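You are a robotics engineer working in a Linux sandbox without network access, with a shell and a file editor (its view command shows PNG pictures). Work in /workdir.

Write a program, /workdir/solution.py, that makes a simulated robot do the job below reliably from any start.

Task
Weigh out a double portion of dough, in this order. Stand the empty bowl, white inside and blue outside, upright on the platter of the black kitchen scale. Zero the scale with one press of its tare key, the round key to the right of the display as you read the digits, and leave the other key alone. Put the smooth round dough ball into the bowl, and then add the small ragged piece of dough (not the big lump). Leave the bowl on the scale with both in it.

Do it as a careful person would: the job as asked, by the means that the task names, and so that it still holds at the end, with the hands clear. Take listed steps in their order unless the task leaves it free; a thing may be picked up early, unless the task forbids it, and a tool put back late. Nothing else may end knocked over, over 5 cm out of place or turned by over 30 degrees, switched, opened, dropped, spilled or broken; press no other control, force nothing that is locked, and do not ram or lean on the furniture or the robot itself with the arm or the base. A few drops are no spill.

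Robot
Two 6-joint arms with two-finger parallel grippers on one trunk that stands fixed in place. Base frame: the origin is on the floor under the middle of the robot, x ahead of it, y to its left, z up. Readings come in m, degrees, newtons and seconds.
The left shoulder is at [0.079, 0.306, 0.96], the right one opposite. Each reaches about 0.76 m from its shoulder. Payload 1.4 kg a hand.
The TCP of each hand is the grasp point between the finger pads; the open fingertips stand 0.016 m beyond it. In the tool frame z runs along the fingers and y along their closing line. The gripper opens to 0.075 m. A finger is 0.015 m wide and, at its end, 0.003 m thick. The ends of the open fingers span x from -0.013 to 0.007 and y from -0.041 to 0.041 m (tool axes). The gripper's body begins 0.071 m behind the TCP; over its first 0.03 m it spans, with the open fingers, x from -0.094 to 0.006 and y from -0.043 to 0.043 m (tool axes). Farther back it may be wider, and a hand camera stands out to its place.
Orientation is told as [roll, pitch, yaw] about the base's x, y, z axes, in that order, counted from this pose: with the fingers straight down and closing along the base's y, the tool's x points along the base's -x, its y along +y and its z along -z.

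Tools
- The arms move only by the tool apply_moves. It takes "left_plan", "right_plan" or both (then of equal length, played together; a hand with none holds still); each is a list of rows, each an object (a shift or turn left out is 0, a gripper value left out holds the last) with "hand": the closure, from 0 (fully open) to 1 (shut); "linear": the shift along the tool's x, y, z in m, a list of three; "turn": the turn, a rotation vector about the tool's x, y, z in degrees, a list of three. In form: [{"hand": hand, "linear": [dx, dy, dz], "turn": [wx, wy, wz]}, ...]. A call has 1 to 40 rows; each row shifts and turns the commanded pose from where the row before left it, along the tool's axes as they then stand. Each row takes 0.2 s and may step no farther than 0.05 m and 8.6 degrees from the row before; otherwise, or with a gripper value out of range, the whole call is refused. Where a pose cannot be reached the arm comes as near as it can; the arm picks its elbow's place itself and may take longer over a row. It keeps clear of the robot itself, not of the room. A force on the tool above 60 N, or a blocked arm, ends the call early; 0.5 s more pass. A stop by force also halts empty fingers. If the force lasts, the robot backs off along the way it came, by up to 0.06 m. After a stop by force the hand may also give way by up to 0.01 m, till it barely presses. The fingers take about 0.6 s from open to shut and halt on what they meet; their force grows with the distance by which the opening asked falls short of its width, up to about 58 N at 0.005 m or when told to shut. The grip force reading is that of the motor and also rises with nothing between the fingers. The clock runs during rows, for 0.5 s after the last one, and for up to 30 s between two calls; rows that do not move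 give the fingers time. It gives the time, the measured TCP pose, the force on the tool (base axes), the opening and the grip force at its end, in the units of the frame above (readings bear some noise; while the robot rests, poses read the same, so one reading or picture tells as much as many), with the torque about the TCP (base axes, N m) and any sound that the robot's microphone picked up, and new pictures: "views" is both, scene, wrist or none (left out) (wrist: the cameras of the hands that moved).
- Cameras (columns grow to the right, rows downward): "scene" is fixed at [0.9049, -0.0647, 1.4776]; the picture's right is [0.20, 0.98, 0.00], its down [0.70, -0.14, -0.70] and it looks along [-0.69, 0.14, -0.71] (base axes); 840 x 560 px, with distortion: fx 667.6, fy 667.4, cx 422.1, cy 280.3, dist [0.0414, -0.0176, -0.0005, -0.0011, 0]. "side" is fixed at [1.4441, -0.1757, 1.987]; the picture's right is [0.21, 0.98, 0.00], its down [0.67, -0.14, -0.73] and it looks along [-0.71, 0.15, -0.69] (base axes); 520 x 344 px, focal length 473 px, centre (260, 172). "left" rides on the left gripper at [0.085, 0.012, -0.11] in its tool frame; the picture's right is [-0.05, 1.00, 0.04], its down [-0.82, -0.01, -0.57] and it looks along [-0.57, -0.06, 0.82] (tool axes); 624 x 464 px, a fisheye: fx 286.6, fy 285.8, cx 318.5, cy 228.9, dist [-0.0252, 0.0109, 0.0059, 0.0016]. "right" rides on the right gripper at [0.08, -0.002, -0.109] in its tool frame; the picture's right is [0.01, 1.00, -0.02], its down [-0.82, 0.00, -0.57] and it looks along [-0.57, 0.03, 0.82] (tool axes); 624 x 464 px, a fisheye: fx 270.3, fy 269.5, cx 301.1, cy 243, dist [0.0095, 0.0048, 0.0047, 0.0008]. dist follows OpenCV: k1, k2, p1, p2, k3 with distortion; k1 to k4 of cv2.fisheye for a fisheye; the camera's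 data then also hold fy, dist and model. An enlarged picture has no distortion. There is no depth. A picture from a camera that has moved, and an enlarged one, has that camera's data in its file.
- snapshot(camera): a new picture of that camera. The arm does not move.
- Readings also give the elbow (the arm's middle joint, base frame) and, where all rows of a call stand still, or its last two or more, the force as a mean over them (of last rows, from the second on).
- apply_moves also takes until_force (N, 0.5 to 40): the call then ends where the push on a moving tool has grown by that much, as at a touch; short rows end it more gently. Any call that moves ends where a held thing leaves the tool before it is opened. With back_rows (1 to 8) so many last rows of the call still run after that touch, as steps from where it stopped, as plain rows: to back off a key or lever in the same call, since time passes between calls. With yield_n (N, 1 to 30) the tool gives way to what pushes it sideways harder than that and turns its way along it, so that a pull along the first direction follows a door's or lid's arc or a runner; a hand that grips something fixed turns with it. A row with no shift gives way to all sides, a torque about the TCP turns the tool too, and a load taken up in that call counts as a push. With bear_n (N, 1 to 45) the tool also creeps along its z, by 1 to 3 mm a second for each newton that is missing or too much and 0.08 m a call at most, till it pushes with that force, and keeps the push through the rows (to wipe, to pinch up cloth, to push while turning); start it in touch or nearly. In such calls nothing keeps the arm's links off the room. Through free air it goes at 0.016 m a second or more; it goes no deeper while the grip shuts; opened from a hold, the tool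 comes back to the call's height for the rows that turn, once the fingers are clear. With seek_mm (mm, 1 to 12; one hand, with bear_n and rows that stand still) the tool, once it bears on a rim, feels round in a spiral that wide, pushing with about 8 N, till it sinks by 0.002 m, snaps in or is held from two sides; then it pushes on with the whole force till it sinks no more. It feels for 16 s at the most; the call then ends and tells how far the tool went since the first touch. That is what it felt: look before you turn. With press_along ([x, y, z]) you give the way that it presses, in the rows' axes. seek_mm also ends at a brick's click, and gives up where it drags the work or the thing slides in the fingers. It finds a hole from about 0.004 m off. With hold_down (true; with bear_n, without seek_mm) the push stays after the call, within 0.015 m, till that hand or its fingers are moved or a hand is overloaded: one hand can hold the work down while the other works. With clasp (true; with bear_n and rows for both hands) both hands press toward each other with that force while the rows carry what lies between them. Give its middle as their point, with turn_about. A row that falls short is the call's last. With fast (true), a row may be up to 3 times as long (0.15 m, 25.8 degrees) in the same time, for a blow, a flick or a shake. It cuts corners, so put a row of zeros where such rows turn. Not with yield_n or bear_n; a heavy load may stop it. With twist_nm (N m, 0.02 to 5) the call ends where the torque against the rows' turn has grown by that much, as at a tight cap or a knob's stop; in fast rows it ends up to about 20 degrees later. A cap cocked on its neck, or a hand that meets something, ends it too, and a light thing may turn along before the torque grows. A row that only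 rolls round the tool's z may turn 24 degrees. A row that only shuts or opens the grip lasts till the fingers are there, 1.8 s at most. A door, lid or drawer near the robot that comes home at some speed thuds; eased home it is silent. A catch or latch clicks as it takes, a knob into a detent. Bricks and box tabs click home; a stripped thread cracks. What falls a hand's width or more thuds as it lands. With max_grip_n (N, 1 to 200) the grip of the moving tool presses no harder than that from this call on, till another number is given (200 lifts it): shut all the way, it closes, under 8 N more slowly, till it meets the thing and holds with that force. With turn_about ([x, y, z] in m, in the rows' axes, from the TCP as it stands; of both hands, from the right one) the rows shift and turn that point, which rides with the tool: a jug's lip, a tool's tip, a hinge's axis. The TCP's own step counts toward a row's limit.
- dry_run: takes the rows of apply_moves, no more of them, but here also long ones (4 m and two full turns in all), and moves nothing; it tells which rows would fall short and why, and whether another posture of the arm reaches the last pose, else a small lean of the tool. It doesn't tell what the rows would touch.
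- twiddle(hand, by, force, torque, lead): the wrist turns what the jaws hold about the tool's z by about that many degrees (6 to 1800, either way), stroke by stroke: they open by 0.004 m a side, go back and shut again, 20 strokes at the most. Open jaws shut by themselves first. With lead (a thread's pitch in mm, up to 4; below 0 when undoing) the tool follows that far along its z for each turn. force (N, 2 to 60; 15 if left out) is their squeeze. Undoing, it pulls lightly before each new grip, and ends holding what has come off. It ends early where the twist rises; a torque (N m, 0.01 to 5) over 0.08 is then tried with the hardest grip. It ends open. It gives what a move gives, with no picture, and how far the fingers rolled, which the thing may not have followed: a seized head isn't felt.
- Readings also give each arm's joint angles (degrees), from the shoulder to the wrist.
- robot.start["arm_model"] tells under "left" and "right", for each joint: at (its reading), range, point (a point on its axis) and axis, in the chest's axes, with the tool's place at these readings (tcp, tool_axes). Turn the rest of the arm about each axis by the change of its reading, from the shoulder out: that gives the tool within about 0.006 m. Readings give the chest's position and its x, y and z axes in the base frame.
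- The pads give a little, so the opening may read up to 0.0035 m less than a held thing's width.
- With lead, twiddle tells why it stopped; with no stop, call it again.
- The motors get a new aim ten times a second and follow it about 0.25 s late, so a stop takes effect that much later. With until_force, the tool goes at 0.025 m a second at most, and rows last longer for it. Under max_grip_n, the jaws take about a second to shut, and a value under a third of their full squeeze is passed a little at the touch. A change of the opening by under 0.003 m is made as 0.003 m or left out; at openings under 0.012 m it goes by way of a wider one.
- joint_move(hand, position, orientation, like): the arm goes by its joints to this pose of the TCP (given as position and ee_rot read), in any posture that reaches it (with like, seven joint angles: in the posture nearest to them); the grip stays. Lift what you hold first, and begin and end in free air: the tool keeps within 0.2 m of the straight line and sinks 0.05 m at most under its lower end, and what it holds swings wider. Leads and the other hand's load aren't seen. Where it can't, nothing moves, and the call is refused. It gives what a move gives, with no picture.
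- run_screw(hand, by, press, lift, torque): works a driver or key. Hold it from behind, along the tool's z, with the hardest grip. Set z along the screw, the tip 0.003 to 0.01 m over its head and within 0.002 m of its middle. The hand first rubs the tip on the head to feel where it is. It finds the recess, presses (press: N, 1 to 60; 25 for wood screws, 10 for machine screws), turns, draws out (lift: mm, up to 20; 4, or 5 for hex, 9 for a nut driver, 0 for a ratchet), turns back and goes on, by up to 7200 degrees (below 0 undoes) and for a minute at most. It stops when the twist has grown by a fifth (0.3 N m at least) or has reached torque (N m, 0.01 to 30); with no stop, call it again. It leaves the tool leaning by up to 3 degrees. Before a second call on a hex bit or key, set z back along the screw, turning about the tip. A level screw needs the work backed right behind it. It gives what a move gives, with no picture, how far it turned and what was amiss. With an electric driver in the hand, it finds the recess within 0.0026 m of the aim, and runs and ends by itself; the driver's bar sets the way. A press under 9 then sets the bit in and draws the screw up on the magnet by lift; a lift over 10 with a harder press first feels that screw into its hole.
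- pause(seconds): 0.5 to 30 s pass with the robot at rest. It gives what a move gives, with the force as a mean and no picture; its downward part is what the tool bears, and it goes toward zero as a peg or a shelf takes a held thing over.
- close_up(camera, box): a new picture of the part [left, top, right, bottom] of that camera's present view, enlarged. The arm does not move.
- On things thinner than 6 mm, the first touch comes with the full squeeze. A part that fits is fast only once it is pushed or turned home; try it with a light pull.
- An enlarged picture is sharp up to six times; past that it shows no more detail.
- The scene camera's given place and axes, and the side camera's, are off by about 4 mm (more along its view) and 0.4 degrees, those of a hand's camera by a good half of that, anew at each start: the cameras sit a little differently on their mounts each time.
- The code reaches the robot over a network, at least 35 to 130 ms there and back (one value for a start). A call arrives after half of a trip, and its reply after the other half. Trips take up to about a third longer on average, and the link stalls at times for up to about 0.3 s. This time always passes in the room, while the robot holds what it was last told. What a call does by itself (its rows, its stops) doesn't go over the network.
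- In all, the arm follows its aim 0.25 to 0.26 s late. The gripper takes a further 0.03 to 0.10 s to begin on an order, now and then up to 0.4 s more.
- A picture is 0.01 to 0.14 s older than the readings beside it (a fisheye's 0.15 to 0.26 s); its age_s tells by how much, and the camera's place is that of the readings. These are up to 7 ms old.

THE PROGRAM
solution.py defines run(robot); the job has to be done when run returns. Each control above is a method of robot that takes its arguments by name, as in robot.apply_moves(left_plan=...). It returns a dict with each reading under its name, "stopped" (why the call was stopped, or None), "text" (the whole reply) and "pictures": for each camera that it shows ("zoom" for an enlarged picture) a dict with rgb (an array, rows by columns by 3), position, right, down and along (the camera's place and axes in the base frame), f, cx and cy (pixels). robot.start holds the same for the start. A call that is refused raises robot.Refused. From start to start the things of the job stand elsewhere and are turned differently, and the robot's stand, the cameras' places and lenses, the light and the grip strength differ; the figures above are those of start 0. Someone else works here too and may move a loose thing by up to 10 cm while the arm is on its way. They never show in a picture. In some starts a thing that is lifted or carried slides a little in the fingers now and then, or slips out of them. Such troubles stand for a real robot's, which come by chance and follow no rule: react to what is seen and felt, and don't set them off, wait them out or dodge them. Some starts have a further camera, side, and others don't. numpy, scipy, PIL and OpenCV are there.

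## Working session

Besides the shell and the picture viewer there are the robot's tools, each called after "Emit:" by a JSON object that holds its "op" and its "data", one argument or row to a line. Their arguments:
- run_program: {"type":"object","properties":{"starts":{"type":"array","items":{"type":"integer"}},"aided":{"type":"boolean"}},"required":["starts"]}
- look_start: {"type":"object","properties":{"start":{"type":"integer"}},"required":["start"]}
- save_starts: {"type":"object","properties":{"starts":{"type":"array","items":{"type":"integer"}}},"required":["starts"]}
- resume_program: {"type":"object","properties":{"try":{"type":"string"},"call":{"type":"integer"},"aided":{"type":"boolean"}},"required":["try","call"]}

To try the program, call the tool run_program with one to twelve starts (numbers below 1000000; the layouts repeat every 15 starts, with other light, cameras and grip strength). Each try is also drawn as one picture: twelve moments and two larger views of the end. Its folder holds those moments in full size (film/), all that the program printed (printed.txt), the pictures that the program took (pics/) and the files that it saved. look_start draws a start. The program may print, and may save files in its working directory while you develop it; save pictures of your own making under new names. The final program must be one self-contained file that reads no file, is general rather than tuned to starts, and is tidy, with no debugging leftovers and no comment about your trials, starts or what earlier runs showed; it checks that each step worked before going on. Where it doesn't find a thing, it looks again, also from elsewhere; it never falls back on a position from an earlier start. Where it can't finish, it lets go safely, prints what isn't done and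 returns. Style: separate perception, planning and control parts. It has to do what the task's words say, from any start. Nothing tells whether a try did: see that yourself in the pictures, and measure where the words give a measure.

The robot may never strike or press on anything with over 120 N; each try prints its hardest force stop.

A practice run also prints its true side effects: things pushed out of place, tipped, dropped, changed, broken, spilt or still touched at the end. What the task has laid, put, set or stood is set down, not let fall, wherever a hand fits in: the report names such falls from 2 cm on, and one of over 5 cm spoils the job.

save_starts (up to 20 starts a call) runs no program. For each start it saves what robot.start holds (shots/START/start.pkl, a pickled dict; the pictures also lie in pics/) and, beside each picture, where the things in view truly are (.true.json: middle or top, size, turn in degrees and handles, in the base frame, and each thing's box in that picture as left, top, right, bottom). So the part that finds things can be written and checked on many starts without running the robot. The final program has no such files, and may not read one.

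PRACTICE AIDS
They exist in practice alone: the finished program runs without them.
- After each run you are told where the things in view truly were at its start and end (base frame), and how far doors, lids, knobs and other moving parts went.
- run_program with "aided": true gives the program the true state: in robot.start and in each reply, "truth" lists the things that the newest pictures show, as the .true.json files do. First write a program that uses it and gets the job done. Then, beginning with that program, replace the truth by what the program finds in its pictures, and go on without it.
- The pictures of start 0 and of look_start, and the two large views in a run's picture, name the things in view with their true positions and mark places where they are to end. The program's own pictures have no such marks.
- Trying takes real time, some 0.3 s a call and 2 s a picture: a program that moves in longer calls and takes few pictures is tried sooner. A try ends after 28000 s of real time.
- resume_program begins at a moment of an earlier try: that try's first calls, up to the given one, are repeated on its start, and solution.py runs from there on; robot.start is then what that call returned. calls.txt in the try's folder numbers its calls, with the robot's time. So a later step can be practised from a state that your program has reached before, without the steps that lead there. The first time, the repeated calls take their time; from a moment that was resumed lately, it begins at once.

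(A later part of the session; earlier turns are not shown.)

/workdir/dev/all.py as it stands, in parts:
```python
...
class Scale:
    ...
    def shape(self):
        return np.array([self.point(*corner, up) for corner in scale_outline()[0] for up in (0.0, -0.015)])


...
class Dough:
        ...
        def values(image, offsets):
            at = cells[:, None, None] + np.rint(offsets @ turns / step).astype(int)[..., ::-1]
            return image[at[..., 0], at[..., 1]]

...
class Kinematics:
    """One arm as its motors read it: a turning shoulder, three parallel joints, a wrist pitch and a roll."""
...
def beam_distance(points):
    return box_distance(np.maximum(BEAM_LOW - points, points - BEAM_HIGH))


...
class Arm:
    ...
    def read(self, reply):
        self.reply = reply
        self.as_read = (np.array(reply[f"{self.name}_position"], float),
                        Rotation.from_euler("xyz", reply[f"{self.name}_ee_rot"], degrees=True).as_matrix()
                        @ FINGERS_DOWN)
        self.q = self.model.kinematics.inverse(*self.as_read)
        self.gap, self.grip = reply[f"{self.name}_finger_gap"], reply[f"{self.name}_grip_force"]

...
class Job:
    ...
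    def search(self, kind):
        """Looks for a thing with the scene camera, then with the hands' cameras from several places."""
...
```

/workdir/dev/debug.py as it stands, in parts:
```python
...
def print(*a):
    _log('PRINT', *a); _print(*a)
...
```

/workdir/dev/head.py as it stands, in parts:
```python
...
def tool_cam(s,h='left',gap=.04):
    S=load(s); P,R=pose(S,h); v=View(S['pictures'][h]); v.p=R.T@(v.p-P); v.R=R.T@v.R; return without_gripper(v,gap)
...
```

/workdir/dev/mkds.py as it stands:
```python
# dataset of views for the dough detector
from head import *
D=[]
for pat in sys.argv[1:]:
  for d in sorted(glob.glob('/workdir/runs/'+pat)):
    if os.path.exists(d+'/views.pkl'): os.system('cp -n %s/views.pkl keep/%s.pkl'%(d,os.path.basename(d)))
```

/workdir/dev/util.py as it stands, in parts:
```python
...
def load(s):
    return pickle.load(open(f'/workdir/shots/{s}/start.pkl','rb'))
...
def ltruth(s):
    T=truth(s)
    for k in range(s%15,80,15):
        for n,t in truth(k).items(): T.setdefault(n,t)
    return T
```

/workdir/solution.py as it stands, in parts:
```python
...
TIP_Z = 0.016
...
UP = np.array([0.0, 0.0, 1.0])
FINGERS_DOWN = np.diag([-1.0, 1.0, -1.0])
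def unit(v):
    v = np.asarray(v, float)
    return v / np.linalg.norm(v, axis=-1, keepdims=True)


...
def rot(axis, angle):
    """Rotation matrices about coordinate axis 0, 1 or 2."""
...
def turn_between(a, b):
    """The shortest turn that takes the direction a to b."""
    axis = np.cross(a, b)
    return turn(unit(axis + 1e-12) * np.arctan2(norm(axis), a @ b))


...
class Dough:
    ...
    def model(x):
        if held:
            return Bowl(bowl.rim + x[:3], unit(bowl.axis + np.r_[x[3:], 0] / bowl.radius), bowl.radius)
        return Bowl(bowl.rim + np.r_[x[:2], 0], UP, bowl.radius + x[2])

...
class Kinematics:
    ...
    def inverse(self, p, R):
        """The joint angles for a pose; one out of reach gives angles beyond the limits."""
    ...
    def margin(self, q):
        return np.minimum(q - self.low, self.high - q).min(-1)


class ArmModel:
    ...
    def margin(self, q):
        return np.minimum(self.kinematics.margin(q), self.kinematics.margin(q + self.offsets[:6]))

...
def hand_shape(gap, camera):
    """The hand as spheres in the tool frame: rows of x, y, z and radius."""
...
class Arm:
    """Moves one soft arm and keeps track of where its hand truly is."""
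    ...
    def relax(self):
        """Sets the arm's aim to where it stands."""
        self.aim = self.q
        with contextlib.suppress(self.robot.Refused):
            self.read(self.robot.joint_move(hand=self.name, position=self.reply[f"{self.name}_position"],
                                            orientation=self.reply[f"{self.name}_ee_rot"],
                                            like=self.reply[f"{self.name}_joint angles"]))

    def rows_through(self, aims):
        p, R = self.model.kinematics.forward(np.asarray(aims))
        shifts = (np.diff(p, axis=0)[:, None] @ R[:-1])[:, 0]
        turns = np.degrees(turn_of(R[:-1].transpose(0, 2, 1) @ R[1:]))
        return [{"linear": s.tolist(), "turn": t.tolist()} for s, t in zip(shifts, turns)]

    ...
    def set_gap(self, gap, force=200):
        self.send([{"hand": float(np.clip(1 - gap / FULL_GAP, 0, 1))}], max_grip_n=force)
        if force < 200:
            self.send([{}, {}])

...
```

```bash
cd /workdir; ls; ls runs 2>/dev/null | tail -20; cat dev/debug.py; cat dev/head.py; cat dev/an.sh dev/lg.sh dev/st.py dev/ed.py dev/build.sh
```

```text
dev
pics
runs
shots
solution.py
start0
view
021_start13
021_start2
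021_start3
021_start5
021_start6
021_start7
021_start9
022_start83
023_start14
023_start19
023_start26
023_start27
023_start29
023_start33
023_start42
023_start44
024_start0
024_start15
024_start29
024_start44


# ---- development only
import pickle, time, traceback
np.set_printoptions(suppress=True, linewidth=200, precision=4)
_LOG = open('log.txt', 'w'); _V = []; _T = {}; _ST = {'t': 0, 'n': 0}
def _log(*a):
    _LOG.write('%5.1f #%d ' % (_ST['t'], _ST['n']) + ' '.join(str(x) for x in a) + '\n'); _LOG.flush()
_print = print
def print(*a):
    _log('PRINT', *a); _print(*a)
class _Spy:
    def __init__(s, r):
        s.r = r; s.start = r.start; s.Refused = r.Refused; s.note(r.start)
    def note(s, rep):
        _ST['t'] = rep.get('time_s', _ST['t'])
        for t in rep.get('truth') or []:
            o = _T.get(t['name']); _T[t['name']] = t
            if o and 'centre' in t and norm(np.subtract(t['centre'], o['centre'])) > .0025: _log('   truth moved', t['name'], t['centre'], t.get('tilt'))
            if t['name'].endswith('key') and abs(t['now']) > 1e-4: _log('   key', t['name'], t['now'])
    def __getattr__(s, k):
        def f(**kw):
            rep = getattr(s.r, k)(**kw); _ST['n'] += 1; s.note(rep)
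            extra = [l for l in rep['text'].split('\n') if not l.startswith(('left_', 'right_', 'chest', 'time_s'))]
            if k in ('apply_moves', 'joint_move') and (rep['stopped'] or any(w in ' '.join(extra) for w in ('short', 'sound', 'thud', 'click'))): _log('   TEXT', extra)
            if k == 'dry_run' and 'short' in rep['text']: _log('   DRY', rep['text'][:200])
            return rep
        return f
def _wrap(c, n, after):
    g = getattr(c, n)
    def f(*a, **k):
        t = time.process_time(); r = g(*a, **k); after(r, time.process_time() - t, *a, **k); return r
    setattr(c, n, f)
def _mm(v): return (np.asarray(v) * 1e3).round(1)
_wrap(Table, 'register', lambda r, t, s, v, span, *a, **k: _ST.update(area=r[0]))
def _lk(r, t, s, *a, **k):
    v = copy.copy(r[0]); v.rgb = cv2.imencode('.png', v.rgb.astype(np.uint8))[1]; v.free = cv2.imencode('.png', v.free)[1]
    _V.append(dict(view=v.__dict__, truth=copy.deepcopy(_T), pose=s.pose, q=s.q, offsets=s.model.offsets, cam=(s.camera.p, s.camera.R), gap=s.gap, z=a[0].z, t=_ST['t'], step=_ST.get('step'), room={k: getattr(x, '__dict__', x) for k, x in _ST['job'].room.__dict__.items()}))
    _log('look', len(_V) - 1, s.name, 'ok' if r[1] else 'NOT REGISTERED', 'area %.3f' % _ST['area'], 'jump', _mm(s.pose[0] - r[0].pivot), 'tcp', _mm(s.pose[0] - [0, 0, a[0].z]), 'cpu %.1f' % t)
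_wrap(Arm, 'look', _lk)
_N = dict(bowl='cereal bowl', scale='tare key', ball='dough ball', piece='torn dough piece')
def _fd(r, t, s, kind, view, *a, **k):
    p = None if r is None else r.tare_key if kind == 'scale' else place_of(r)
    _log('find', kind, 'hand' if view.fisheye else 'scene', 'NONE' if r is None else '%s err %s score %.2f' % (_mm(p), _mm(p - _T[_N[kind]]['centre']) if _N[kind] in _T else '', r.score), 'cpu %.1f' % t)
_wrap(Job, 'find', _fd)
_wrap(Job, '__init__', lambda r, t, s, *a: _ST.update(job=s))
_wrap(Planner, 'best', lambda r, t, s, *a: _log('plan', a[-1], np.degrees(r).round().astype(int), 'ypr', Rotation.from_matrix(s.model.pose(r)[1] @ FINGERS_DOWN).as_euler('ZYX', degrees=True).round().astype(int), 'clear', _mm(s.clearances(r)).round().astype(int), 'cpu %.1f' % t))
_wrap(Planner, 'route', lambda r, t, s, *a: _log('route', len(r), 'cpu %.1f' % t))
_wrap(Arm, 'travel', lambda r, t, s, pl, q, *a, **k: _log('arrived', _mm(s.pose[0] - s.model.pose(q)[0]), 'F', s.reply[s.name + '_force'], 'gap', s.gap, s.grip))
_wrap(Arm, 'set_gap', lambda r, t, s, *a, **k: _log('grip', s.gap, s.reply[s.name + '_grip_force']))
_F = []; _G = []
_wrap(Arm, 'send', lambda r, t, s, rows, **k: _G.append((s.name, _ST['t'], s.gap, s.grip, bool(s.load), any('hand' in x for x in rows), min([norm(s.pose[0] - _T[n]['centre']) for n in ('dough ball', 'torn dough piece') if n in _T] + [9]))))
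_wrap(Arm, 'play', lambda r, t, s, *a: _F.append((s.name, _ST['t'], s.aim.copy(), s.q.copy(), s.gap)))
def _fo(r, t, s, path, *a):
    if _ST.get('step') == 'roll_ball':
        p, R = s.pose; _log('  at tip', _mm(p + R @ [-.005, 0, TIP_Z] - [0, 0, _ST['job'].table.z]), 'miss', _mm(p - s.model.pose(path[-1])[0]), 'F', s.reply[s.name + '_force'], 'ball', _T.get('dough ball', {}).get('centre'))
_wrap(Arm, 'follow', _fo)
_sink = Arm.sink
def _s(s, *a, **k):
    for x in _sink(s, *a, **k):
        _log('sink', _mm(x), _mm(s.pose[0]), s.reply[s.name + '_force']); yield x
Arm.sink = _s
def _wf(n, after):
    g = globals()[n]
    def f(*a, **k):
        r = g(*a, **k); after(r, *a, **k); return r
    globals()[n] = f
_wf('fit_held_rim', lambda f, v, b, *a: _log('held', _mm(b.rim), b.axis.round(3), f and (_mm(f.rim - b.rim).tolist(), f.axis.round(3).tolist(), round(float(f.score), 2))))
_wf('reading_change', lambda r, *a: _log('reading_change %.2f' % r))
_wf('shows_one_digit', lambda r, *a: _log('one_digit', r))
_wf('bowl_contents', lambda r, *a: _log('contents', len(r), len(r) and _mm(r.mean(0))))
_wrap(Job, 'scene_view', lambda r, t, s: _log('scene view'))
for _n in ('place_bowl', 'tare', 'add_dough', 'withdraw', 'put_back', 'release', 'readings', 'search', 'take_dough', 'put_dough', 'press_key', 'roll_ball', 'look_over'):
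    def _pre(n=_n, g=getattr(Job, _n)):
        def f(s, *a, **k):
            _ST['step'] = n; _log('==', n, *[x for x in a if isinstance(x, str)]); return g(s, *a, **k)
        setattr(Job, n, f)
    _pre()
_run = run
def run(robot):
    try: _run(_Spy(robot))
    except Exception as e: print('EXC', repr(e)); _log(traceback.format_exc())
    pickle.dump(_G, open('grip.pkl', 'wb')); pickle.dump(_F, open('joints.pkl', 'wb')); pickle.dump(_V, open('views.pkl', 'wb'))
import glob,sys
exec(compile(''.join(open(f).read() for f in sorted(glob.glob('/workdir/dev/parts/*.py'))),'/workdir/dev/all.py','exec'))
open('/workdir/dev/all.py','w').write(''.join(open(f).read() for f in sorted(glob.glob('/workdir/dev/parts/*.py'))))
cv2.setNumThreads(1)
from core0 import pose, Kin
from util import *
np.set_printoptions(suppress=True,linewidth=200,precision=4)
def mask_hand(v,P,R,gap):
    for s in (-1,1):
        g=gap/2
        pts=np.array([[x,s*(g+t),z] for x,z,T in [(.007,.016,.003),(-.005,.016,.003),(.007,-.062,.028),(-.09,-.062,.028),(-.09,-.05,.028),(.007,-.05,.028)] for t in (0,T)])
        pts=np.concatenate([pts[:,None]*(1-t)+pts[None]*t for t in (0,.25,.5)]).reshape(-1,3)
        uv=v.project(P+pts@R.T); uv=uv[uv[:,0]>-5000]
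        cv2.fillConvexPoly(v.free,cv2.convexHull(uv.astype(np.int32)),0)
    pts=np.array([[x,y,z] for x in (-.094,.006) for y in (-.06,.06) for z in (-.058,-.085,-.13)])
    uv=v.project(P+pts@R.T); uv=uv[uv[:,0]>-5000]
    cv2.fillConvexPoly(v.free,cv2.convexHull(uv.astype(np.int32)),0)
    v.free=cv2.erode(v.free,disc(8))
SUR={**pickle.load(open('/workdir/dev/sur0.pkl','rb')),**pickle.load(open('/workdir/dev/sur1.pkl','rb'))}
def views(s):
    S=load(s); z,dr,p,R=SUR[s]
    a=View(S['pictures']['scene']); a.shift(dr[:6])
    v=View(S['pictures']['left']); mask_hand(v,*pose(S,'left'),.075); v.p,v.R=p,R
    return z,a,v
def rundir(r): return sorted(glob.glob(f'/workdir/runs/*_start{r}'))[-1] if isinstance(r,int) else '/workdir/runs/'+r
def looks(r):
    f=rundir(r)+'/views.pkl'; L=pickle.load(open(f if os.path.exists(f) else '/workdir/dev/keep/%s.pkl'%r,'rb'))
    for l in L:
        v=View.__new__(View); v.__dict__=l['view']; v.rgb=cv2.imdecode(v.rgb,1).astype(np.float32); v.free=cv2.imdecode(v.free,0); l['view']=v
        rm=l['room']; l['room']=Room(rm['table_z'],*[c(**{a:b for a,b in rm[k].items() if a in c.__dataclass_fields__}) if rm[k] else None for k,c in (('scale',Scale),('bowl',Bowl),('ball',Dough),('piece',Dough))])
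    return L
def true_room(s,placed=True):
    T=ltruth(s); z=T['cereal bowl']['foot_top_z'][0]; a=np.radians(T['kitchen scale']['yaw'])
    sc=Scale(np.r_[T['tare key']['centre'][:2],z+KEY_HEIGHT]-KEY_SIDE*heading(a),a)
    c=np.array(T['torn dough piece']['corners'])[:,:2]; ax=np.linalg.eigh(np.cov(c.T))[1][:,1]
    return Room(z,sc,Bowl((sc.platter if placed else np.r_[T['cereal bowl']['centre'][:2],z])+BOWL_HEIGHT*UP,UP,.0745),Dough('ball',np.r_[T['dough ball']['centre'][:2],z+BALL_RADIUS],0,.027,.027),Dough('piece',np.r_[T['torn dough piece']['centre'][:2],z+.009],np.arctan2(ax[1],ax[0]),.046,.028))
def tool_cam(s,h='left',gap=.04):
    S=load(s); P,R=pose(S,h); v=View(S['pictures'][h]); v.p=R.T@(v.p-P); v.R=R.T@v.R; return without_gripper(v,gap)
def all_looks(pat='0*'):
    for d in sorted(glob.glob('/workdir/runs/'+pat)):
        if os.path.exists(d+'/views.pkl'):
            try: L=looks(os.path.basename(d))
            except Exception: continue
            for i,l in enumerate(L): l['id']='%s/%d'%(os.path.basename(d).replace('_start','s'),i); yield l
def true_scale(l):
    T=l['truth']
    if 'tare key' not in T or 'kitchen scale' not in T: return None
    a=np.radians(T['kitchen scale']['yaw']); return Scale(np.r_[T['tare key']['centre'][:2],l['z']+KEY_HEIGHT]-KEY_SIDE*heading(a),a)
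#!/bin/bash
# an.sh RUN : anomalies
for d in /workdir/runs/$1_*; do echo "## ${d##*/}"; grep -E "NONE|NOT REG|TEXT|DRY|PRINT|EXC|one_digit False" $d/log.txt | grep -v "heard: click\|Done:" | sed -e 's/ cpu [0-9.]*//' -e 's/\[ */[/g' -e 's/  */ /g' -e 's/ #[0-9]*//' -e 's/find //' -e 's/ NONE/-/'| cut -c1-${2:-90} | tr '\n' '|'; echo; done
#!/bin/bash
# lg.sh start from_time to_time
d=$(ls -d /workdir/runs/*_start$1 | tail -1)
awk -v a=${2:-0} -v b=${3:-9999} '$1>=a && $1<=b' $d/log.txt | grep -v " route \|scene view" | sed -e 's/ cpu [0-9.]*//' -e 's/\[ */[/g' -e 's/  */ /g' -e 's/ F \[[^]]*\]//' -e "s/\"[a-z]* joints allow[^\"]*\", //" | cut -c1-170
from head import *
# st.py scale cols start:time ...
k=float(sys.argv[1]); ims=[];lab=[]; C={}
for a in sys.argv[3:]:
    s,t=a.split(':'); s=int(s) if s.isdigit() else s
    L=C.setdefault(s,None) or looks(s); C[s]=L
    i=int(np.argmin([abs(l['t']-float(t)) for l in L]))
    ims.append(cv2.resize(gam(L[i]['view'].rgb,.7),None,fx=k,fy=k,interpolation=cv2.INTER_AREA)); lab.append('%s #%d'%(a,i))
sheet(ims,int(sys.argv[2]),'a.png',lab)
import glob
def sub(f,a,b):
    f=glob.glob('/workdir/dev/parts/%s*'%f)[0] if isinstance(f,int) or f=='00' else f
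    s=open(f).read(); assert s.count(a)==1,(f,s.count(a),a); open(f,'w').write(s.replace(a,b))
def cut(f,a,b,new):
    f=glob.glob('/workdir/dev/parts/%s*'%f)[0] if isinstance(f,int) or f=='00' else f
    s=open(f).read(); i=s.index(a); j=s.index(b,i+1) if b else len(s); open(f,'w').write(s[:i]+new+s[j:])
#!/bin/bash
cd /workdir/dev
if [ "$1" = final ]; then cat parts/*.py > ../solution.py; else cat parts/*.py debug.py > ../solution.py; fi
python -c "compile(open('/workdir/solution.py').read(),'s','exec')"; wc -l ../solution.py
```

```bash
cd /workdir/dev; python mkds.py '024*' >/dev/null 2>&1; grep -n "put_dough\|PRINT\|set the dough" ../runs/024_start44/log.txt | cut -c1-200
```

```text
183:161.2 #148 PRINT Trouble: there is no room for the hand to take the dough ball.
287:242.5 #211 PRINT Trouble: the dough ball stayed on the table.
359:286.4 #244 == put_dough ball
360:286.4 #244 plan set the dough down [-31  34 109  36  -3 -24] ypr [-2 -1  0] clear [ 45  71 166  23  96   9 216 199 107 133] cpu 0.5
366:295.9 #247 plan set the dough down [-32  34 109  36  -3 -22] ypr [-5 -2  0] clear [ 45  72 164  23  97   9 218 203 107 133] cpu 0.6
410:332.0 #280 == put_dough piece
411:332.0 #280 plan set the dough down [-43  33 111  38  -4  43] ypr [-81   2   0] clear [ 41 106 194  19  98   0   1 316 107 126] cpu 0.6
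417:343.1 #283 PRINT Trouble: there is no room for the hand to set the dough down.
496:402.7 #329 == put_dough piece
497:402.7 #329 PRINT Trouble: there is no room for the hand to set the dough down.
577:460.4 #377 == put_dough piece
578:460.4 #377 PRINT Trouble: there is no room for the hand to set the dough down.
664:523.0 #428 == put_dough piece
665:523.0 #428 PRINT Trouble: there is no room for the hand to set the dough down.
751:587.4 #479 == put_dough piece
752:587.4 #479 PRINT Trouble: there is no room for the hand to set the dough down.
820:634.5 #514 PRINT Trouble: the hand's camera doesn't see the piece.
824:638.9 #516 PRINT Not done: adding the ragged piece of dough.
```

```bash
cd /workdir/dev; cat t_r.py; cat util.py | head -50; python - <<'E'
from head import *
for s in (0,15,30,45,60,75,14,29,44,59,74):
    T=ltruth(s); b=T['dough ball']; print(s,{k:b[k] for k in b if k in('centre','size','tilt','yaw')}, T['cereal bowl']['foot_top_z'][0])
T=ltruth(0)
for k,v in T.items(): print(k,v.get('centre'),v.get('size'),v.get('yaw'))
E
```

```text
from head import *
from scipy.optimize import differential_evolution
cam=tool_cam(0)
def search(room,gap,target):
    m=ArmModel(1); pl=Planner(m,cam,room,np.array([.3,-.35,.96]),gap)
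    def f(X):
        yaw,tilt,roll=X
        R=hand_turn(yaw,tilt,roll)
        tips=np.array([(x,y*(gap/2+.003),TIP_Z) for x in (-.005,.007) for y in (-1,1)])
        W=np.einsum('nij,kj->nki',R,tips); w=np.exp(-(W[...,2]-W[...,2].min(1,keepdims=True))/.003); tip=(W*w[...,None]).sum(1)/w.sum(1)[:,None]
        q=m.joints(target-tip,R); c=pl.clearances(q); c[:,-3]/=3; c[:,-3]+=.004
        return c,q
    r=differential_evolution(lambda X:-f(X)[0].min(-1),[(-180,180),(-60,80),(-100,100)],vectorized=True,updating='deferred',popsize=60,maxiter=40,seed=0,polish=False)
    c,q=f(r.x[:,None]); return r.x.round(),(c[0]*1e3).round().astype(int),np.degrees(q[0]).round()
for s in (14,0):
    room=true_room(s); b=room.ball; room.ball=None
    for piece in (room.piece,None):
        room.piece=piece
        for gap in (0,.02):
            for th in ((-30,0) if s==14 else (0,35)):
                t=np.radians(th)
                print(s,'piece' if piece else 'none ',gap,th,*search(room,gap,b.middle+.0115*np.array([np.sin(t),0,np.cos(t)])))
import pickle, json, glob, numpy as np, cv2, os
def load(s):
    return pickle.load(open(f'/workdir/shots/{s}/start.pkl','rb'))
def truth(s):
    T={}
    for f in glob.glob(f'/workdir/shots/{s}/pics/*.true.json'):
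        for t in json.load(open(f))['things']: T.setdefault(t['name'],t)
    return T
def sheet(ims, cols, name, labels=None):
    h=max(i.shape[0] for i in ims); w=max(i.shape[1] for i in ims)
    rows=(len(ims)+cols-1)//cols
    S=np.zeros((rows*h,cols*w,3),np.uint8)
    for k,i in enumerate(ims):
        if i.ndim==2: i=np.dstack([i]*3)
        i=np.ascontiguousarray(i).copy()
        if labels is not None: cv2.putText(i,str(labels[k]),(4,16),0,0.55,(0,255,0),1)
        S[k//cols*h:k//cols*h+i.shape[0],k%cols*w:k%cols*w+i.shape[1]]=i
    cv2.imwrite('/workdir/view/'+name,S[...,::-1])
def rd(f): return cv2.imread(f)[...,::-1].copy()
def pic(run,name):
    d=glob.glob(f'/workdir/runs/{run}*')[0]
    p=json.load(open(f'{d}/pics/{name}.json')); p['rgb']=rd(f'{d}/pics/{name}.png'); return p
def gam(i,g=0.6): return (255*(i/255.)**g).astype(np.uint8)
def ltruth(s):
    T=truth(s)
    for k in range(s%15,80,15):
        for n,t in truth(k).items(): T.setdefault(n,t)
    return T
0 {'centre': [0.09, 0.335, 0.733]} 0.72
15 {'centre': [0.09, 0.335, 0.733]} 0.72
30 {'centre': [0.09, 0.335, 0.733]} 0.72
45 {'centre': [0.09, 0.335, 0.733]} 0.72
60 {'centre': [0.09, 0.335, 0.733]} 0.72
75 {'centre': [0.09, 0.335, 0.733]} 0.72
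14 {'centre': [0.136, 0.281, 0.725]} 0.713
29 {'centre': [0.136, 0.281, 0.725]} 0.713
44 {'centre': [0.136, 0.281, 0.725]} 0.713
59 {'centre': [0.136, 0.281, 0.725]} 0.713
74 {'centre': [0.136, 0.281, 0.725]} 0.713
cereal bowl [0.435, -0.046, 0.754] [0.15, 0.148, 0.068] 123.0
scale platter None [0.132, 0.124] -136.0
tare key [0.183, 0.221, 0.741] None None
dough ball [0.09, 0.335, 0.733] None None
torn dough piece [0.171, 0.392, 0.728] None None
power key [0.251, 0.286, 0.741] None None
dough lump [0.356, 0.603, 0.746] None None
kitchen scale [0.268, 0.201, 0.734] [0.16, 0.212, 0.028] -136.0
dough tray [0.382, 0.583, 0.729] [0.288, 0.361, 0.016] 128.0
```

View /workdir/start0/pics/000_scene.png

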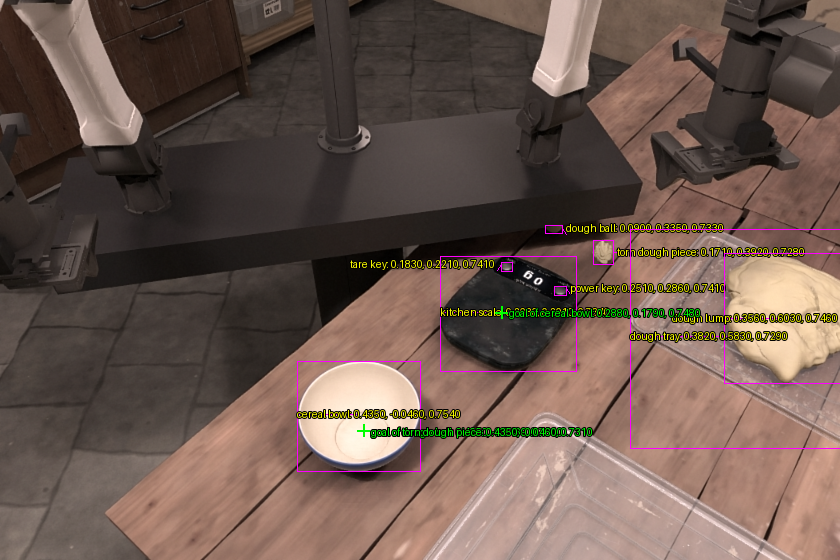

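```bash
cd /workdir; grep -h "DRY" runs/02*/log.txt | cut -c1-260 | sort -u -k4 | head -6; grep -l dry_run dev/e*.py; for f in dev/e*.py; do echo $f $(wc -l < $f); done; ls runs | head -20 | tr '\n' ' '
```

```text
106.4 #92    DRY left hand would fall short: row 1 (row 1: the arm would meet the robot's body; short by 0.003 m and 0.0 degrees; another posture of the arm reaches the last pose)
107.3 #97    DRY left hand would fall short: row 1 (row 1: the arm would meet the robot's body; short by 0.005 m and 1.0 degrees; another posture of the arm reaches the last pose)
137.8 #129    DRY left hand would fall short: row 2 (row 2: the arm would meet the robot's body; short by 0.004 m and 1.0 degrees; no clear posture reaches the last pose from here; it does with the tool turned by [-4.0
115.7 #98    DRY left hand would fall short: row 2 (row 2: the arm would meet the robot's body; short by 0.005 m and 0.0 degrees; no clear posture reaches the last pose from here; it does with the tool turned by [-13.
229.3 #197    DRY left hand would fall short: row 2 (row 2: the arm would meet the robot's body; short by 0.008 m and 0.0 degrees; no clear posture reaches the last pose from here; it does with the tool turned by [-12.
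136.2 #127    DRY left hand would fall short: row 6 (row 6: the arm would meet the robot's body; short by 0.003 m and 0.0 degrees; no clear posture reaches the last pose from here; it does with the tool turned by [-3.0
dev/e1.py 16
dev/e2.py 272
dev/e3.py 162
dev/e4.py 42
dev/e5.py 80
dev/ed.py 7
002_start0 003_start18 004_start10 004_start14 004_start2 005_start10 005_start14 005_start2 006_start0 010_start10 010_start2 011_start10 012_start10 012_start14 012_start2 012_start21 012_start3 012_start5 013_start10 014_start10 
```

```bash
cd /workdir/dev; cat > e6.py <<'E'


import pickle
def run(robot):
    arm=Arm(robot,'left'); K=arm.model.kinematics; arm.relax()
    rng=np.random.default_rng(1); out=[]
    for gap,n in ((0.0,260),(0.03,260)):
        arm.set_gap(gap); k=0
        while k<n:
            pitch=rng.uniform(35,92); yaw=rng.uniform(-50,50); spin=rng.uniform(-125,125); z=rng.uniform(.72,.755); y=rng.choice([.28,.335])
            R=rot(2,np.radians(yaw))@rot(1,np.radians(pitch))@FINGERS_DOWN@rot(2,np.radians(spin))
            pts=hand_shape(gap,arm.camera); tip=np.array([0,0,TIP_Z])
            if (((pts[:,:3]-tip)@R.T)[:,2]-pts[:,3]).min()+z<.70: continue
            P=np.array([[x,y,z] for x in np.linspace(.25,.07,10)])-R@tip
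            q=K.inverse(P,np.array([R]*10))
            if K.margin(q).min()<0.0: continue
            up=K.inverse(P[0]+[.08,0,.15],R)
            if K.margin(up)<0: continue
            aims=np.r_[np.linspace(arm.aim,up,8),np.linspace(up,q[0],4)[1:],q[-1:]]
            t=robot.dry_run(left_plan=arm.rows_through(aims))['text']
            out.append(dict(gap=gap,pitch=pitch,yaw=yaw,spin=spin,R=R,end=P[-1],text=t)); k+=1
    pickle.dump(out,open('guard.pkl','wb'))
    for o in out[:3]: print(o['text'][:200])
E
cat parts/[0-6]*.py e6.py > ../solution.py
```

```text
(no output)
```

Emit:
{"op": "run_program", "data": {
  "starts": [0],
  "aided": true
}}

```text
start 0: the program ran to its end; ended at 55 s after 523 calls; force stops 0; side effects: none; picture: runs/025_start0/film.png
truly, at the start (base frame, m): cereal bowl middle [0.435, -0.046, 0.754], turned 123.0 degrees; scale platter top [0.288, 0.179, 0.748], turned -136.0 degrees; tare key middle [0.183, 0.221, 0.741], slid to -0.0 (shut 0.0, open 0.002); dough ball middle [0.09, 0.335, 0.733]; torn dough piece middle [0.171, 0.392, 0.728]; power key middle [0.251, 0.286, 0.741], slid to -0.0 (shut 0.0, open 0.002); dough lump middle [0.356, 0.603, 0.746]; kitchen scale middle [0.268, 0.201, 0.734], turned -136.0 degrees; dough tray middle [0.382, 0.583, 0.729], turned 128.0 degrees
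truly, at the end (base frame, m): cereal bowl middle [0.435, -0.046, 0.754], turned 123.0 degrees; scale platter top [0.288, 0.179, 0.748], turned -136.0 degrees; tare key middle [0.183, 0.221, 0.741], slid to -0.0 (shut 0.0, open 0.002); dough ball middle [0.09, 0.335, 0.733]; torn dough piece middle [0.171, 0.392, 0.728]; power key middle [0.251, 0.286, 0.741], slid to -0.0 (shut 0.0, open 0.002); dough lump middle [0.356, 0.603, 0.746]; kitchen scale middle [0.268, 0.201, 0.734], turned -136.0 degrees; dough tray middle [0.382, 0.583, 0.729], turned 128.0 degrees
truly, parts that move: tare key slides from 0 (shut) to 2 (open) mm: -0 at the start, -0 to -0 on the way, -0 at the end; power key slides from 0 (shut) to 2 (open) mm: -0 at the start, -0 to -0 on the way, -0 at the end
left hand would fall short: row 11 (row 11: the arm would meet the robot's body; short by 0.072 m and 0.0 degrees; no clear posture reaches the last pose from here)
left hand would fall short: row 11 (row 11: the arm would meet the robot's body; short by 0.134 m and 0.0 degrees; no clear posture reaches the last pose from here)
left hand would fall short: row 11 (row 11: the arm would meet the robot's body; short by 0.089 m and 0.0 degrees; no clear posture reaches the last pose from here)
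```

```bash
cd /workdir/dev; cp ../runs/025_start0/guard.pkl keep/guard0.pkl; cat > t_gd.py <<'E'
from head import *
import collections
G=pickle.load(open('keep/guard0.pkl','rb')); cam=tool_cam(0)
print(collections.Counter(re.sub(r'[-\d.]{3,}','#',g['text'])[:95] for g in G).most_common(8))
D=[]
for g in G:
    m=re.search(r"short: row 11 \(row 11: the arm would meet the robot's body; short by ([\d.]+) m and 0.0",g['text'])
    if m: D.append((g['gap'],g['pitch'],g['yaw'],g['spin'],g['end']+[float(m[1]),0,0],g['R'],float(m[1])))
print(len(D),sorted(set(d[-1] for d in D))[:40])
D.sort(key=lambda d:d[4][0])
for gap,pi,ya,sp,tip,R,_ in D[:25]:
    sh=hand_shape(gap,cam); W=tip+(sh[:,:3]-[0,0,TIP_Z])@R.T; d=beam_distance(W); i=(d-sh[:,3]).argmin()
    print(gap,np.round([pi,ya,sp]),tip,'d %.1f'%(d[i]*1e3),sh[i])
pickle.dump(D,open('keep/guardD.pkl','wb'))
E
python t_gd.py
```

```text
[("left hand would fall short: row 11 (row 11: the arm would meet the robot's body; short by # m a", 520)]
520 [0.064, 0.066, 0.069, 0.071, 0.072, 0.074, 0.075, 0.076, 0.078, 0.079, 0.081, 0.082, 0.084, 0.085, 0.086, 0.087, 0.088, 0.089, 0.09, 0.091, 0.092, 0.093, 0.094, 0.095, 0.096, 0.097, 0.098, 0.099, 0.1, 0.101, 0.102, 0.103, 0.104, 0.105, 0.106, 0.107, 0.108, 0.11, 0.111, 0.112]
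0.03 [ 35. -28. -17.] [0.1421 0.3306 0.7353] d 14.2 [ 0.006 -0.043 -0.078  0.005]
0.0 [ 36. -32. -30.] [0.1439 0.33   0.7355] d 14.8 [ 0.054   0.0081 -0.1182  0.006 ]
0.0 [ 37. -38. -27.] [0.1465 0.3291 0.7353] d 15.1 [ 0.054   0.0081 -0.1182  0.006 ]
0.03 [ 36. -35. -25.] [0.1467 0.3297 0.7423] d 8.7 [ 0.007 -0.031 -0.053  0.   ]
0.03 [ 36. -32. -15.] [0.1469 0.33   0.739 ] d 7.5 [ 0.007 -0.039 -0.053  0.   ]
0.03 [ 35. -39. -19.] [0.1481 0.2742 0.735 ] d 8.5 [ 0.006 -0.043 -0.078  0.005]
0.0 [ 36. -38. -35.] [0.1494 0.3291 0.7362] d 14.5 [ 0.054   0.0081 -0.1182  0.006 ]
0.0 [ 36. -37. -22.] [0.1495 0.3293 0.7391] d 14.8 [ 0.006 -0.043 -0.078  0.005]
0.03 [37. 39. 30.] [0.1495 0.2861 0.7399] d 13.5 [ 0.054   0.0081 -0.1182  0.006 ]
0.0 [37. 38. 11.] [0.1496 0.2859 0.7333] d 9.2 [ 0.006  0.043 -0.078  0.005]
0.03 [ 37. -45. -37.] [0.1508 0.3281 0.7399] d 14.8 [ 0.0464  0.0072 -0.1182  0.006 ]
0.03 [36. 40. 35.] [0.1512 0.286  0.7412] d 13.5 [ 0.054   0.0081 -0.1182  0.006 ]
0.03 [ 38. -49. -25.] [0.1514 0.3275 0.7369] d 4.3 [ 0.006 -0.043 -0.078  0.005]
0.03 [ 37. -38. -37.] [0.1515 0.3291 0.7361] d 14.9 [ 0.054   0.0081 -0.1182  0.006 ]
0.03 [ 38. -46. -42.] [0.1517 0.328  0.7466] d 10.0 [ 0.007   0.0295 -0.0295  0.    ]
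0.0 [35. 42. 38.] [0.1519 0.2862 0.7484] d 9.5 [ 0.007  -0.0145 -0.0295  0.    ]
0.0 [ 40. -48. -32.] [0.152  0.3273 0.7449] d 12.8 [ 0.006 -0.043 -0.078  0.005]
0.0 [ 38. -48. -42.] [0.1526 0.3276 0.7509] d 9.1 [ 0.007   0.0145 -0.0295  0.    ]
0.0 [ 38. -47. -31.] [0.1527 0.3277 0.7416] d 11.5 [ 0.006 -0.043 -0.078  0.005]
0.03 [41. 49. 29.] [0.1529 0.2879 0.7435] d 10.8 [ 0.006  0.043 -0.078  0.005]
0.03 [ 35. -41. -30.] [0.153  0.3289 0.7336] d 14.4 [ 0.054   0.0081 -0.1182  0.006 ]
0.03 [ 36. -47. -27.] [0.1544 0.2731 0.742 ] d 9.4 [ 0.006 -0.043 -0.078  0.005]
0.03 [ 37. -48. -20.] [0.1544 0.3278 0.7367] d 5.3 [ 0.006 -0.043 -0.078  0.005]
0.0 [38. 48. 28.] [0.1546 0.2873 0.7456] d 11.1 [ 0.006  0.043 -0.078  0.005]
0.0 [ 38. -47. -37.] [0.1547 0.3278 0.738 ] d 14.6 [ 0.054   0.0081 -0.1182  0.006 ]
```

```bash
cd /workdir/dev; python - <<'E'
from head import *
D=pickle.load(open('keep/guardD.pkl','rb'))
A=np.array([d[1:4] for d in D]); print(np.percentile(A,[0,10,50,90,100],axis=0))
K=Kinematics(1)
# max pitch feasible by joints, tip at the ball top of L0
for spin in (-110,-90,-60,0,60,90,110):
    row=[]
    for yaw in (-90,-70,-50,-35,-20,0,20,35,50):
        p=np.arange(30,100); R=rot(2,np.radians(yaw))@rot(1,np.radians(p))@FINGERS_DOWN@rot(2,np.radians(spin))
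        q=K.inverse(np.array([.09,.335,.745])-R@[0,0,TIP_Z],R); ok=K.margin(q)>0
        row.append(p[ok].max() if ok.any() else 0)
    print(spin,np.array(row))
S=load(0); print([ (j['range']) for j in S['arm_model']['left']['joints']] if 'joints' in S['arm_model']['left'] else S['arm_model']['left'])
E
```

```text
[[  35.0108  -49.9746 -124.0156]
 [  35.2997  -48.322   -80.8621]
 [  37.0688  -38.0146    8.2483]
 [  40.5126   48.265    80.4745]
 [  45.7831   49.9319  124.812 ]]
-110 [99 99 99 99 99 97 96 96 96]
-90 [99 99 99 99 99 98 96 96 96]
-60 [99 99 99 99 99 99 97 97 97]
0 [99 99 99 99 99 99 99 99 98]
60 [99 99 99 99 99 99 99 98 97]
90 [99 99 99 99 99 99 99 97 96]
110 [99 99 99 99 99 99 98 97 96]
{'at': [-18.37, 7.2, 0.0, 97.09, 76.33, 90.08, -18.48], 'range': [[-148.0, 173.0], [-88.0, 118.0], [0.0, 0.0], [2.0, 175.0], [-88.0, 88.0], [2.0, 178.0], [-118.0, 118.0]], 'point': [[0.06, 0.3, -0.0409], [0.079, 0.3063, 0.0], [0.079, 0.3063, 0.0], [0.1104, 0.3167, 0.2619], [0.3498, 0.3962, 0.2596], [0.3865, 0.4084, 0.1852], [0.3486, 0.3959, 0.1503]], 'axis': [[0.0, 0.0, -1.0], [-0.3151, 0.9491, 0.0], [0.0, 0.0, 0.0], [-0.3151, 0.9491, 0.0], [-0.3151, 0.9491, 0.0], [0.949, 0.3151, -0.0107], [0.0106, 0.0021, 0.9999]], 'slides': [False, False, False, False, False, False, False], 'tcp': [0.3033, 0.3957, 0.0198], 'tool_axes': [[-0.9999, 0.0019, 0.0106], [0.0019, 1.0, -0.0021], [-0.0106, -0.0021, -0.9999]]}
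```

```bash
cd /workdir/dev; cat > e6.py <<'E'


import pickle
def run(robot):
    arm=Arm(robot,'left'); K=arm.model.kinematics; arm.relax()
    rng=np.random.default_rng(1); out=[]
    for gap,n in ((0.0,350),(0.03,350)):
        arm.set_gap(gap); k=0; pts=hand_shape(gap,arm.camera); tip=np.array([0,0,TIP_Z])
        while k<n:
            pitch=rng.uniform(38,92); yaw=rng.uniform(-50,50); spin=rng.uniform(-125,125); z=rng.uniform(.715,.76); y=rng.choice([.28,.335])
            R=rot(2,np.radians(yaw))@rot(1,np.radians(pitch))@FINGERS_DOWN@rot(2,np.radians(spin))
            W=(pts[:,:3]-tip)@R.T
            if (W[:,2]-pts[:,3]).min()+z<.705: continue
            if (beam_distance(W+[.14 if k%2 else .11,y,z])-pts[:,3]).min()<0: continue
            P=np.array([[x,y,z] for x in np.linspace(.165,.07,10)])-R@tip
            q=K.inverse(P,np.array([R]*10))
            if K.margin(q).min()<0.0: continue
            R2=turn_between(R[:,2],unit(R[:,2]-UP))@R
            up=K.inverse(P[0]+[.1,0,.04],R2)
            if K.margin(up)<0: continue
            aims=np.r_[np.linspace(arm.aim,up,8),np.linspace(up,q[0],4)[1:],q[-1:]]
            t=robot.dry_run(left_plan=arm.rows_through(aims))['text']
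            out.append(dict(gap=gap,pitch=pitch,yaw=yaw,spin=spin,R=R,end=P[-1]+R@tip,text=t)); k+=1
    pickle.dump(out,open('guard.pkl','wb'))
E
cat parts/[0-6]*.py e6.py > ../solution.py
```

```text
(no output)
```

Emit:
{"op": "run_program", "data": {
  "starts": [0],
  "aided": true
}}

```text
start 0: the program ran to its end; ended at 41 s after 703 calls; force stops 0; side effects: none; picture: runs/026_start0/film.png
truly, at the start (base frame, m): cereal bowl middle [0.435, -0.046, 0.754], turned 123.0 degrees; scale platter top [0.288, 0.179, 0.748], turned -136.0 degrees; tare key middle [0.183, 0.221, 0.741], slid to -0.0 (shut 0.0, open 0.002); dough ball middle [0.09, 0.335, 0.733]; torn dough piece middle [0.171, 0.392, 0.728]; power key middle [0.251, 0.286, 0.741], slid to -0.0 (shut 0.0, open 0.002); dough lump middle [0.356, 0.603, 0.746]; kitchen scale middle [0.268, 0.201, 0.734], turned -136.0 degrees; dough tray middle [0.382, 0.583, 0.729], turned 128.0 degrees
truly, at the end (base frame, m): cereal bowl middle [0.435, -0.046, 0.754], turned 123.0 degrees; scale platter top [0.288, 0.179, 0.748], turned -136.0 degrees; tare key middle [0.183, 0.221, 0.741], slid to -0.0 (shut 0.0, open 0.002); dough ball middle [0.09, 0.335, 0.733]; torn dough piece middle [0.171, 0.392, 0.728]; power key middle [0.251, 0.286, 0.741], slid to -0.0 (shut 0.0, open 0.002); dough lump middle [0.356, 0.603, 0.746]; kitchen scale middle [0.268, 0.201, 0.734], turned -136.0 degrees; dough tray middle [0.382, 0.583, 0.729], turned 128.0 degrees
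truly, parts that move: tare key slides from 0 (shut) to 2 (open) mm: -0 at the start, -0 to -0 on the way, -0 at the end; power key slides from 0 (shut) to 2 (open) mm: -0 at the start, -0 to -0 on the way, -0 at the end
```

```bash
cd /workdir/dev; cp ../runs/026_start0/guard.pkl keep/guard1.pkl; sed -i 's/guard0/guard1/' t_gd.py; python t_gd.py
```

```text
[("left hand would fall short: row 11 (row 11: the arm would meet the robot's body; short by # m a", 700)]
700 [0.013, 0.016, 0.019, 0.021, 0.022, 0.024, 0.025, 0.027, 0.028, 0.03, 0.031, 0.033, 0.034, 0.035, 0.036, 0.037, 0.038, 0.039, 0.04, 0.041, 0.042, 0.043, 0.044, 0.045, 0.046, 0.047, 0.048, 0.049, 0.05, 0.051, 0.052, 0.053, 0.054, 0.055, 0.056, 0.057, 0.058, 0.059, 0.06, 0.061]
0.0 [77. 14. 96.] [0.083  0.335  0.7324] d 5.9 [-0.0031 -0.043  -0.078   0.005 ]
0.0 [ 81. -20. -81.] [0.086  0.335  0.7535] d 4.5 [ 0.0941  0.0202 -0.1067  0.005 ]
0.0 [ 79.  24. 101.] [0.089  0.28   0.7351] d 6.6 [-0.0031 -0.043  -0.078   0.005 ]
0.0 [72. 33. 94.] [0.089  0.28   0.7249] d 4.9 [-0.0122 -0.043  -0.078   0.005 ]
0.0 [ 79. -13. -93.] [0.089  0.335  0.7475] d 9.0 [ 0.006  0.043 -0.078  0.005]
0.0 [80.  0. 84.] [0.091  0.335  0.7499] d 15.6 [ 0.006 -0.043 -0.078  0.005]
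0.0 [80.  1. 90.] [0.091  0.28   0.7486] d 16.2 [ 0.006 -0.043 -0.078  0.005]
0.0 [  74.  -10. -102.] [0.092  0.335  0.7255] d 10.5 [-0.0122  0.043  -0.078   0.005 ]
0.0 [ 75.  -9. -91.] [0.092  0.28   0.7401] d 9.7 [ 0.006  0.043 -0.078  0.005]
0.0 [80. 13. 96.] [0.094 0.28  0.743] d 14.7 [ 0.006 -0.043 -0.078  0.005]
0.0 [79. 11. 86.] [0.094  0.335  0.7495] d 16.2 [ 0.006 -0.043 -0.078  0.005]
0.0 [  76.  -12. -108.] [0.095  0.335  0.7291] d 6.8 [-0.09   0.024 -0.053  0.   ]
0.0 [ 72.  -7. -92.] [0.095 0.28  0.738] d 9.4 [ 0.006  0.043 -0.078  0.005]
0.0 [ 79.   2. -88.] [0.095  0.28   0.7492] d 16.1 [-0.094  0.043 -0.078  0.005]
0.0 [ 74.  28. 110.] [0.097  0.335  0.7257] d 7.6 [-0.0122 -0.043  -0.078   0.005 ]
0.03 [77. 20. 96.] [0.097  0.28   0.7323] d 12.4 [ 0.006 -0.043 -0.078  0.005]
0.0 [ 83. -32. -98.] [0.098  0.335  0.7547] d 6.7 [ 0.006  0.043 -0.078  0.005]
0.0 [ 68.   2. -88.] [0.098  0.335  0.7253] d 8.0 [-0.0849  0.043  -0.078   0.005 ]
0.03 [ 73. -20. -94.] [0.098  0.28   0.7259] d 10.0 [ 0.006  0.043 -0.078  0.005]
0.0 [ 69. -13. -96.] [0.1    0.28   0.7386] d 8.9 [ 0.006  0.043 -0.078  0.005]
0.0 [  71.  -24. -116.] [0.1  0.28 0.72] d 8.0 [-0.0213  0.043  -0.078   0.005 ]
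0.0 [  77.  -27. -101.] [0.1    0.28   0.7337] d 9.5 [ 0.006  0.043 -0.078  0.005]
0.0 [ 71. -18. -97.] [0.1    0.335  0.7297] d 8.1 [ 0.006  0.043 -0.078  0.005]
0.0 [ 83. -35. -97.] [0.1    0.335  0.7456] d 6.2 [ 0.006  0.043 -0.078  0.005]
0.03 [78.  8. 95.] [0.1    0.28   0.7341] d 10.4 [-0.081  -0.038  -0.0505  0.    ]
```

```bash
cd /workdir/dev; cat > t_gd2.py <<'E'
from head import *
cam=tool_cam(0)
D=[]
for k in (0,1):
  for g in pickle.load(open('keep/guard%d.pkl'%k,'rb')):
    m=re.search(r"short by ([\d.]+) m and 0.0",g['text'])
    if m: D.append((g['gap'],g['end']+[float(m[1]),0,0]-k*g['R']@[0,0,TIP_Z],g['R'],k))
gap,P,R,ks=map(np.array,zip(*D))
def cap(a,b,n=12): return np.linspace(a,b,n)
def parts(x):
    rx,rl,rz,rr, f1x,f1y,f1z,f2x,f2y,f2z,fr, cx,cy,cz,cr, bx,bz,br, hx,hy,hz,hr, tr, ox,oz=x
    out={}
    def d(pts,move=False):
        pts=np.broadcast_to(pts,(len(P),)+np.shape(pts)).copy()
        if move:
            pts[...,1]+=gap[:,None]/2; pts=np.concatenate([pts,pts*[1,-1,1]],1)
        return beam_distance(P[:,None]+pts@R.transpose(0,2,1)-[ox,0,oz]).min(1)
    out['rail']=d(cap((rx,-rl,rz),(rx,rl,rz),25))-rr
    out['rail2']=d(cap((-.088-rx,-rl,rz),(-.088-rx,rl,rz),25))-rr
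    out['finger']=d(cap((f1x,f1y,f1z),(f2x,f2y,f2z),20),True)-fr
    out['heel']=d(np.array([[hx,hy,hz]]),True)-hr
    out['tip']=d(cap((.005,.002,.014),(.005,.002,-.02)),True)-tr
    out['cam']=d(np.array([[cx,cy,cz]]))-cr
    out['bracket']=d(cap((cx,cy,cz),(bx,0,bz),25))-br
    return out
x0=np.array([-.002,.035,-.079,.015, -.003,.012,-.05,-.003,.004,-.02,.016, .091,.012,-.119,.025, -.015,-.119,.013, -.08,.014,-.05,.015,.008,0.,0.])
def res(x): return np.r_[np.min(list(parts(x).values()),0),.05*(x-x0)]
r=least_squares(res,x0,x_scale=.001,loss='soft_l1',f_scale=.001)
print((r.x*1e3).round(1)); o=parts(r.x); A=np.array(list(o.values())); w=A.argmin(0)
for i,k in enumerate(o): print(k,(w==i).sum(),(w==i).any() and (np.percentile(A[i,w==i],[0,5,50,95,100])*1e3).round(1))
print(cam.p)
E
python t_gd2.py
```

```text
[  -1.6   34.9  -73.7   14.4    2.1   22.   -56.5    2.3    5.5  -16.3   10.9   86.1    6.9 -124.4   22.9  -30.6 -137.2   13.2  -79.9    1.8  -61.6   31.2   10.3   -1.8   -4.2]
rail 238 [-5.6 -3.8  0.7  2.9  6.9]
rail2 121 [-4.9 -3.4 -0.8  1.7  6. ]
finger 596 [-3.2 -2.  -0.1  3.2 12. ]
heel 125 [-6.4 -3.6  0.1  3.2  8.9]
tip 3 [-2.3 -2.1 -0.1  4.3  4.8]
cam 112 [-5.1 -2.6 -0.   2.1  4.4]
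bracket 25 [-1.1 -1.   0.1  1.2  1.7]
[ 0.0862  0.012  -0.1091]
```

```bash
cd /workdir/dev; cat > t_gd3.py <<'E'
exec(open('t_gd2.py').read().split('def cap')[0])
def dist(S,mv,o):
    pts=np.broadcast_to(S[:,:3],(len(P),len(S),3)).copy(); pts[...,1]+=gap[:,None]/2*(mv==1)
    a=beam_distance(P[:,None]+pts@R.transpose(0,2,1)-o)-S[:,3]
    b=beam_distance(P[:,None]+(pts*[1,-1,1])@R.transpose(0,2,1)-o)-S[:,3]
    return np.where(mv==2,a,np.minimum(a,b))
S0=np.array([(-.002,.035,-.079,.015),(-.002,.012,-.079,.015),(-.086,.035,-.079,.015),(-.086,.012,-.079,.015),
 (0,.002,.01,.012),(0,.003,-.005,.012),(0,.004,-.02,.013),(0,.01,-.035,.014),(0,.015,-.05,.015),(0,.02,-.06,.015),
 (-.02,.003,-.01,.012),(-.04,.006,-.03,.014),(-.06,.01,-.045,.015),(-.08,.014,-.055,.016),
 (.091,.012,-.119,.025),(.06,.008,-.119,.013),(.04,.006,-.119,.013),(.02,.004,-.119,.013),(-.044,0,-.1,.04)])
mv=np.array([0]*4+[1]*10+[2]*5)
def res(x): return np.r_[dist(x[:-2].reshape(-1,4),mv,np.array([x[-2],0,x[-1]])).min(1),.03*(x-x0)]
x0=np.r_[S0.ravel(),0,0]
r=least_squares(res,x0,x_scale=.001,loss='soft_l1',f_scale=.001,max_nfev=60)
S=r.x[:-2].reshape(-1,4); A=dist(S,mv,np.array([r.x[-2],0,r.x[-1]])); w=A.argmin(1); print(r.x[-2:])
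for i in range(len(S)): print(mv[i],(S[i]*1e3).round(1),(w==i).sum(),(w==i).any() and (np.percentile(A[w==i,i],[0,5,50,95,100])*1e3).round(1))
E
python t_gd3.py
```

```text
[-0.0034 -0.0036]
0 [  3.3  39.9 -72.   10.5] 229 [-6.4 -3.9  0.   2.7  7.2]
0 [ -2.  12. -79.  15.] 0 False
0 [-83.6  27.2 -77.5  23.5] 128 [-5.9 -3.8  0.   1.9  5.2]
0 [-86.  12. -79.  15.] 0 False
1 [-0.  2. 10. 12.] 0 False
1 [-0.  3. -5. 12.] 0 False
1 [  3.1   7.9 -19.5  12. ] 41 [-1.8 -1.4 -0.1  2.1  3.6]
1 [  3.   13.  -32.8  11.8] 115 [-2.7 -2.   0.   2.7  4.5]
1 [  5.3  20.1 -46.2  10. ] 235 [-3.2 -2.1 -0.1  2.2  5.7]
1 [  3.8  23.2 -56.1  10.6] 144 [-3.3 -1.9 -0.   2.5  5.5]
1 [-20.6   2.3  -6.6  12. ] 2 [-0. -0.  0.  0.  0.]
1 [-35.9   0.3 -36.3  25.2] 39 [-1.8 -1.4 -0.   1.1  2.2]
1 [-50.1   0.2 -51.7  31. ] 59 [-2.3 -1.6 -0.   1.4  1.9]
1 [-86.4  14.8 -59.4  19.2] 81 [-2.4 -1.4 -0.   2.1  3.5]
2 [  87.3    6.7 -125.7   24.3] 113 [-5.1 -2.8 -0.   2.5  4.3]
2 [  59.     5.7 -117.3    5.1] 20 [-1.3 -1.1  0.   0.8  0.8]
2 [  26.5    8.9 -113.7   20.6] 14 [-2.5 -1.9  0.2  0.9  0.9]
2 [  20.    4. -119.   13.] 0 False
2 [ -44.   -0. -100.   40.] 0 False
```

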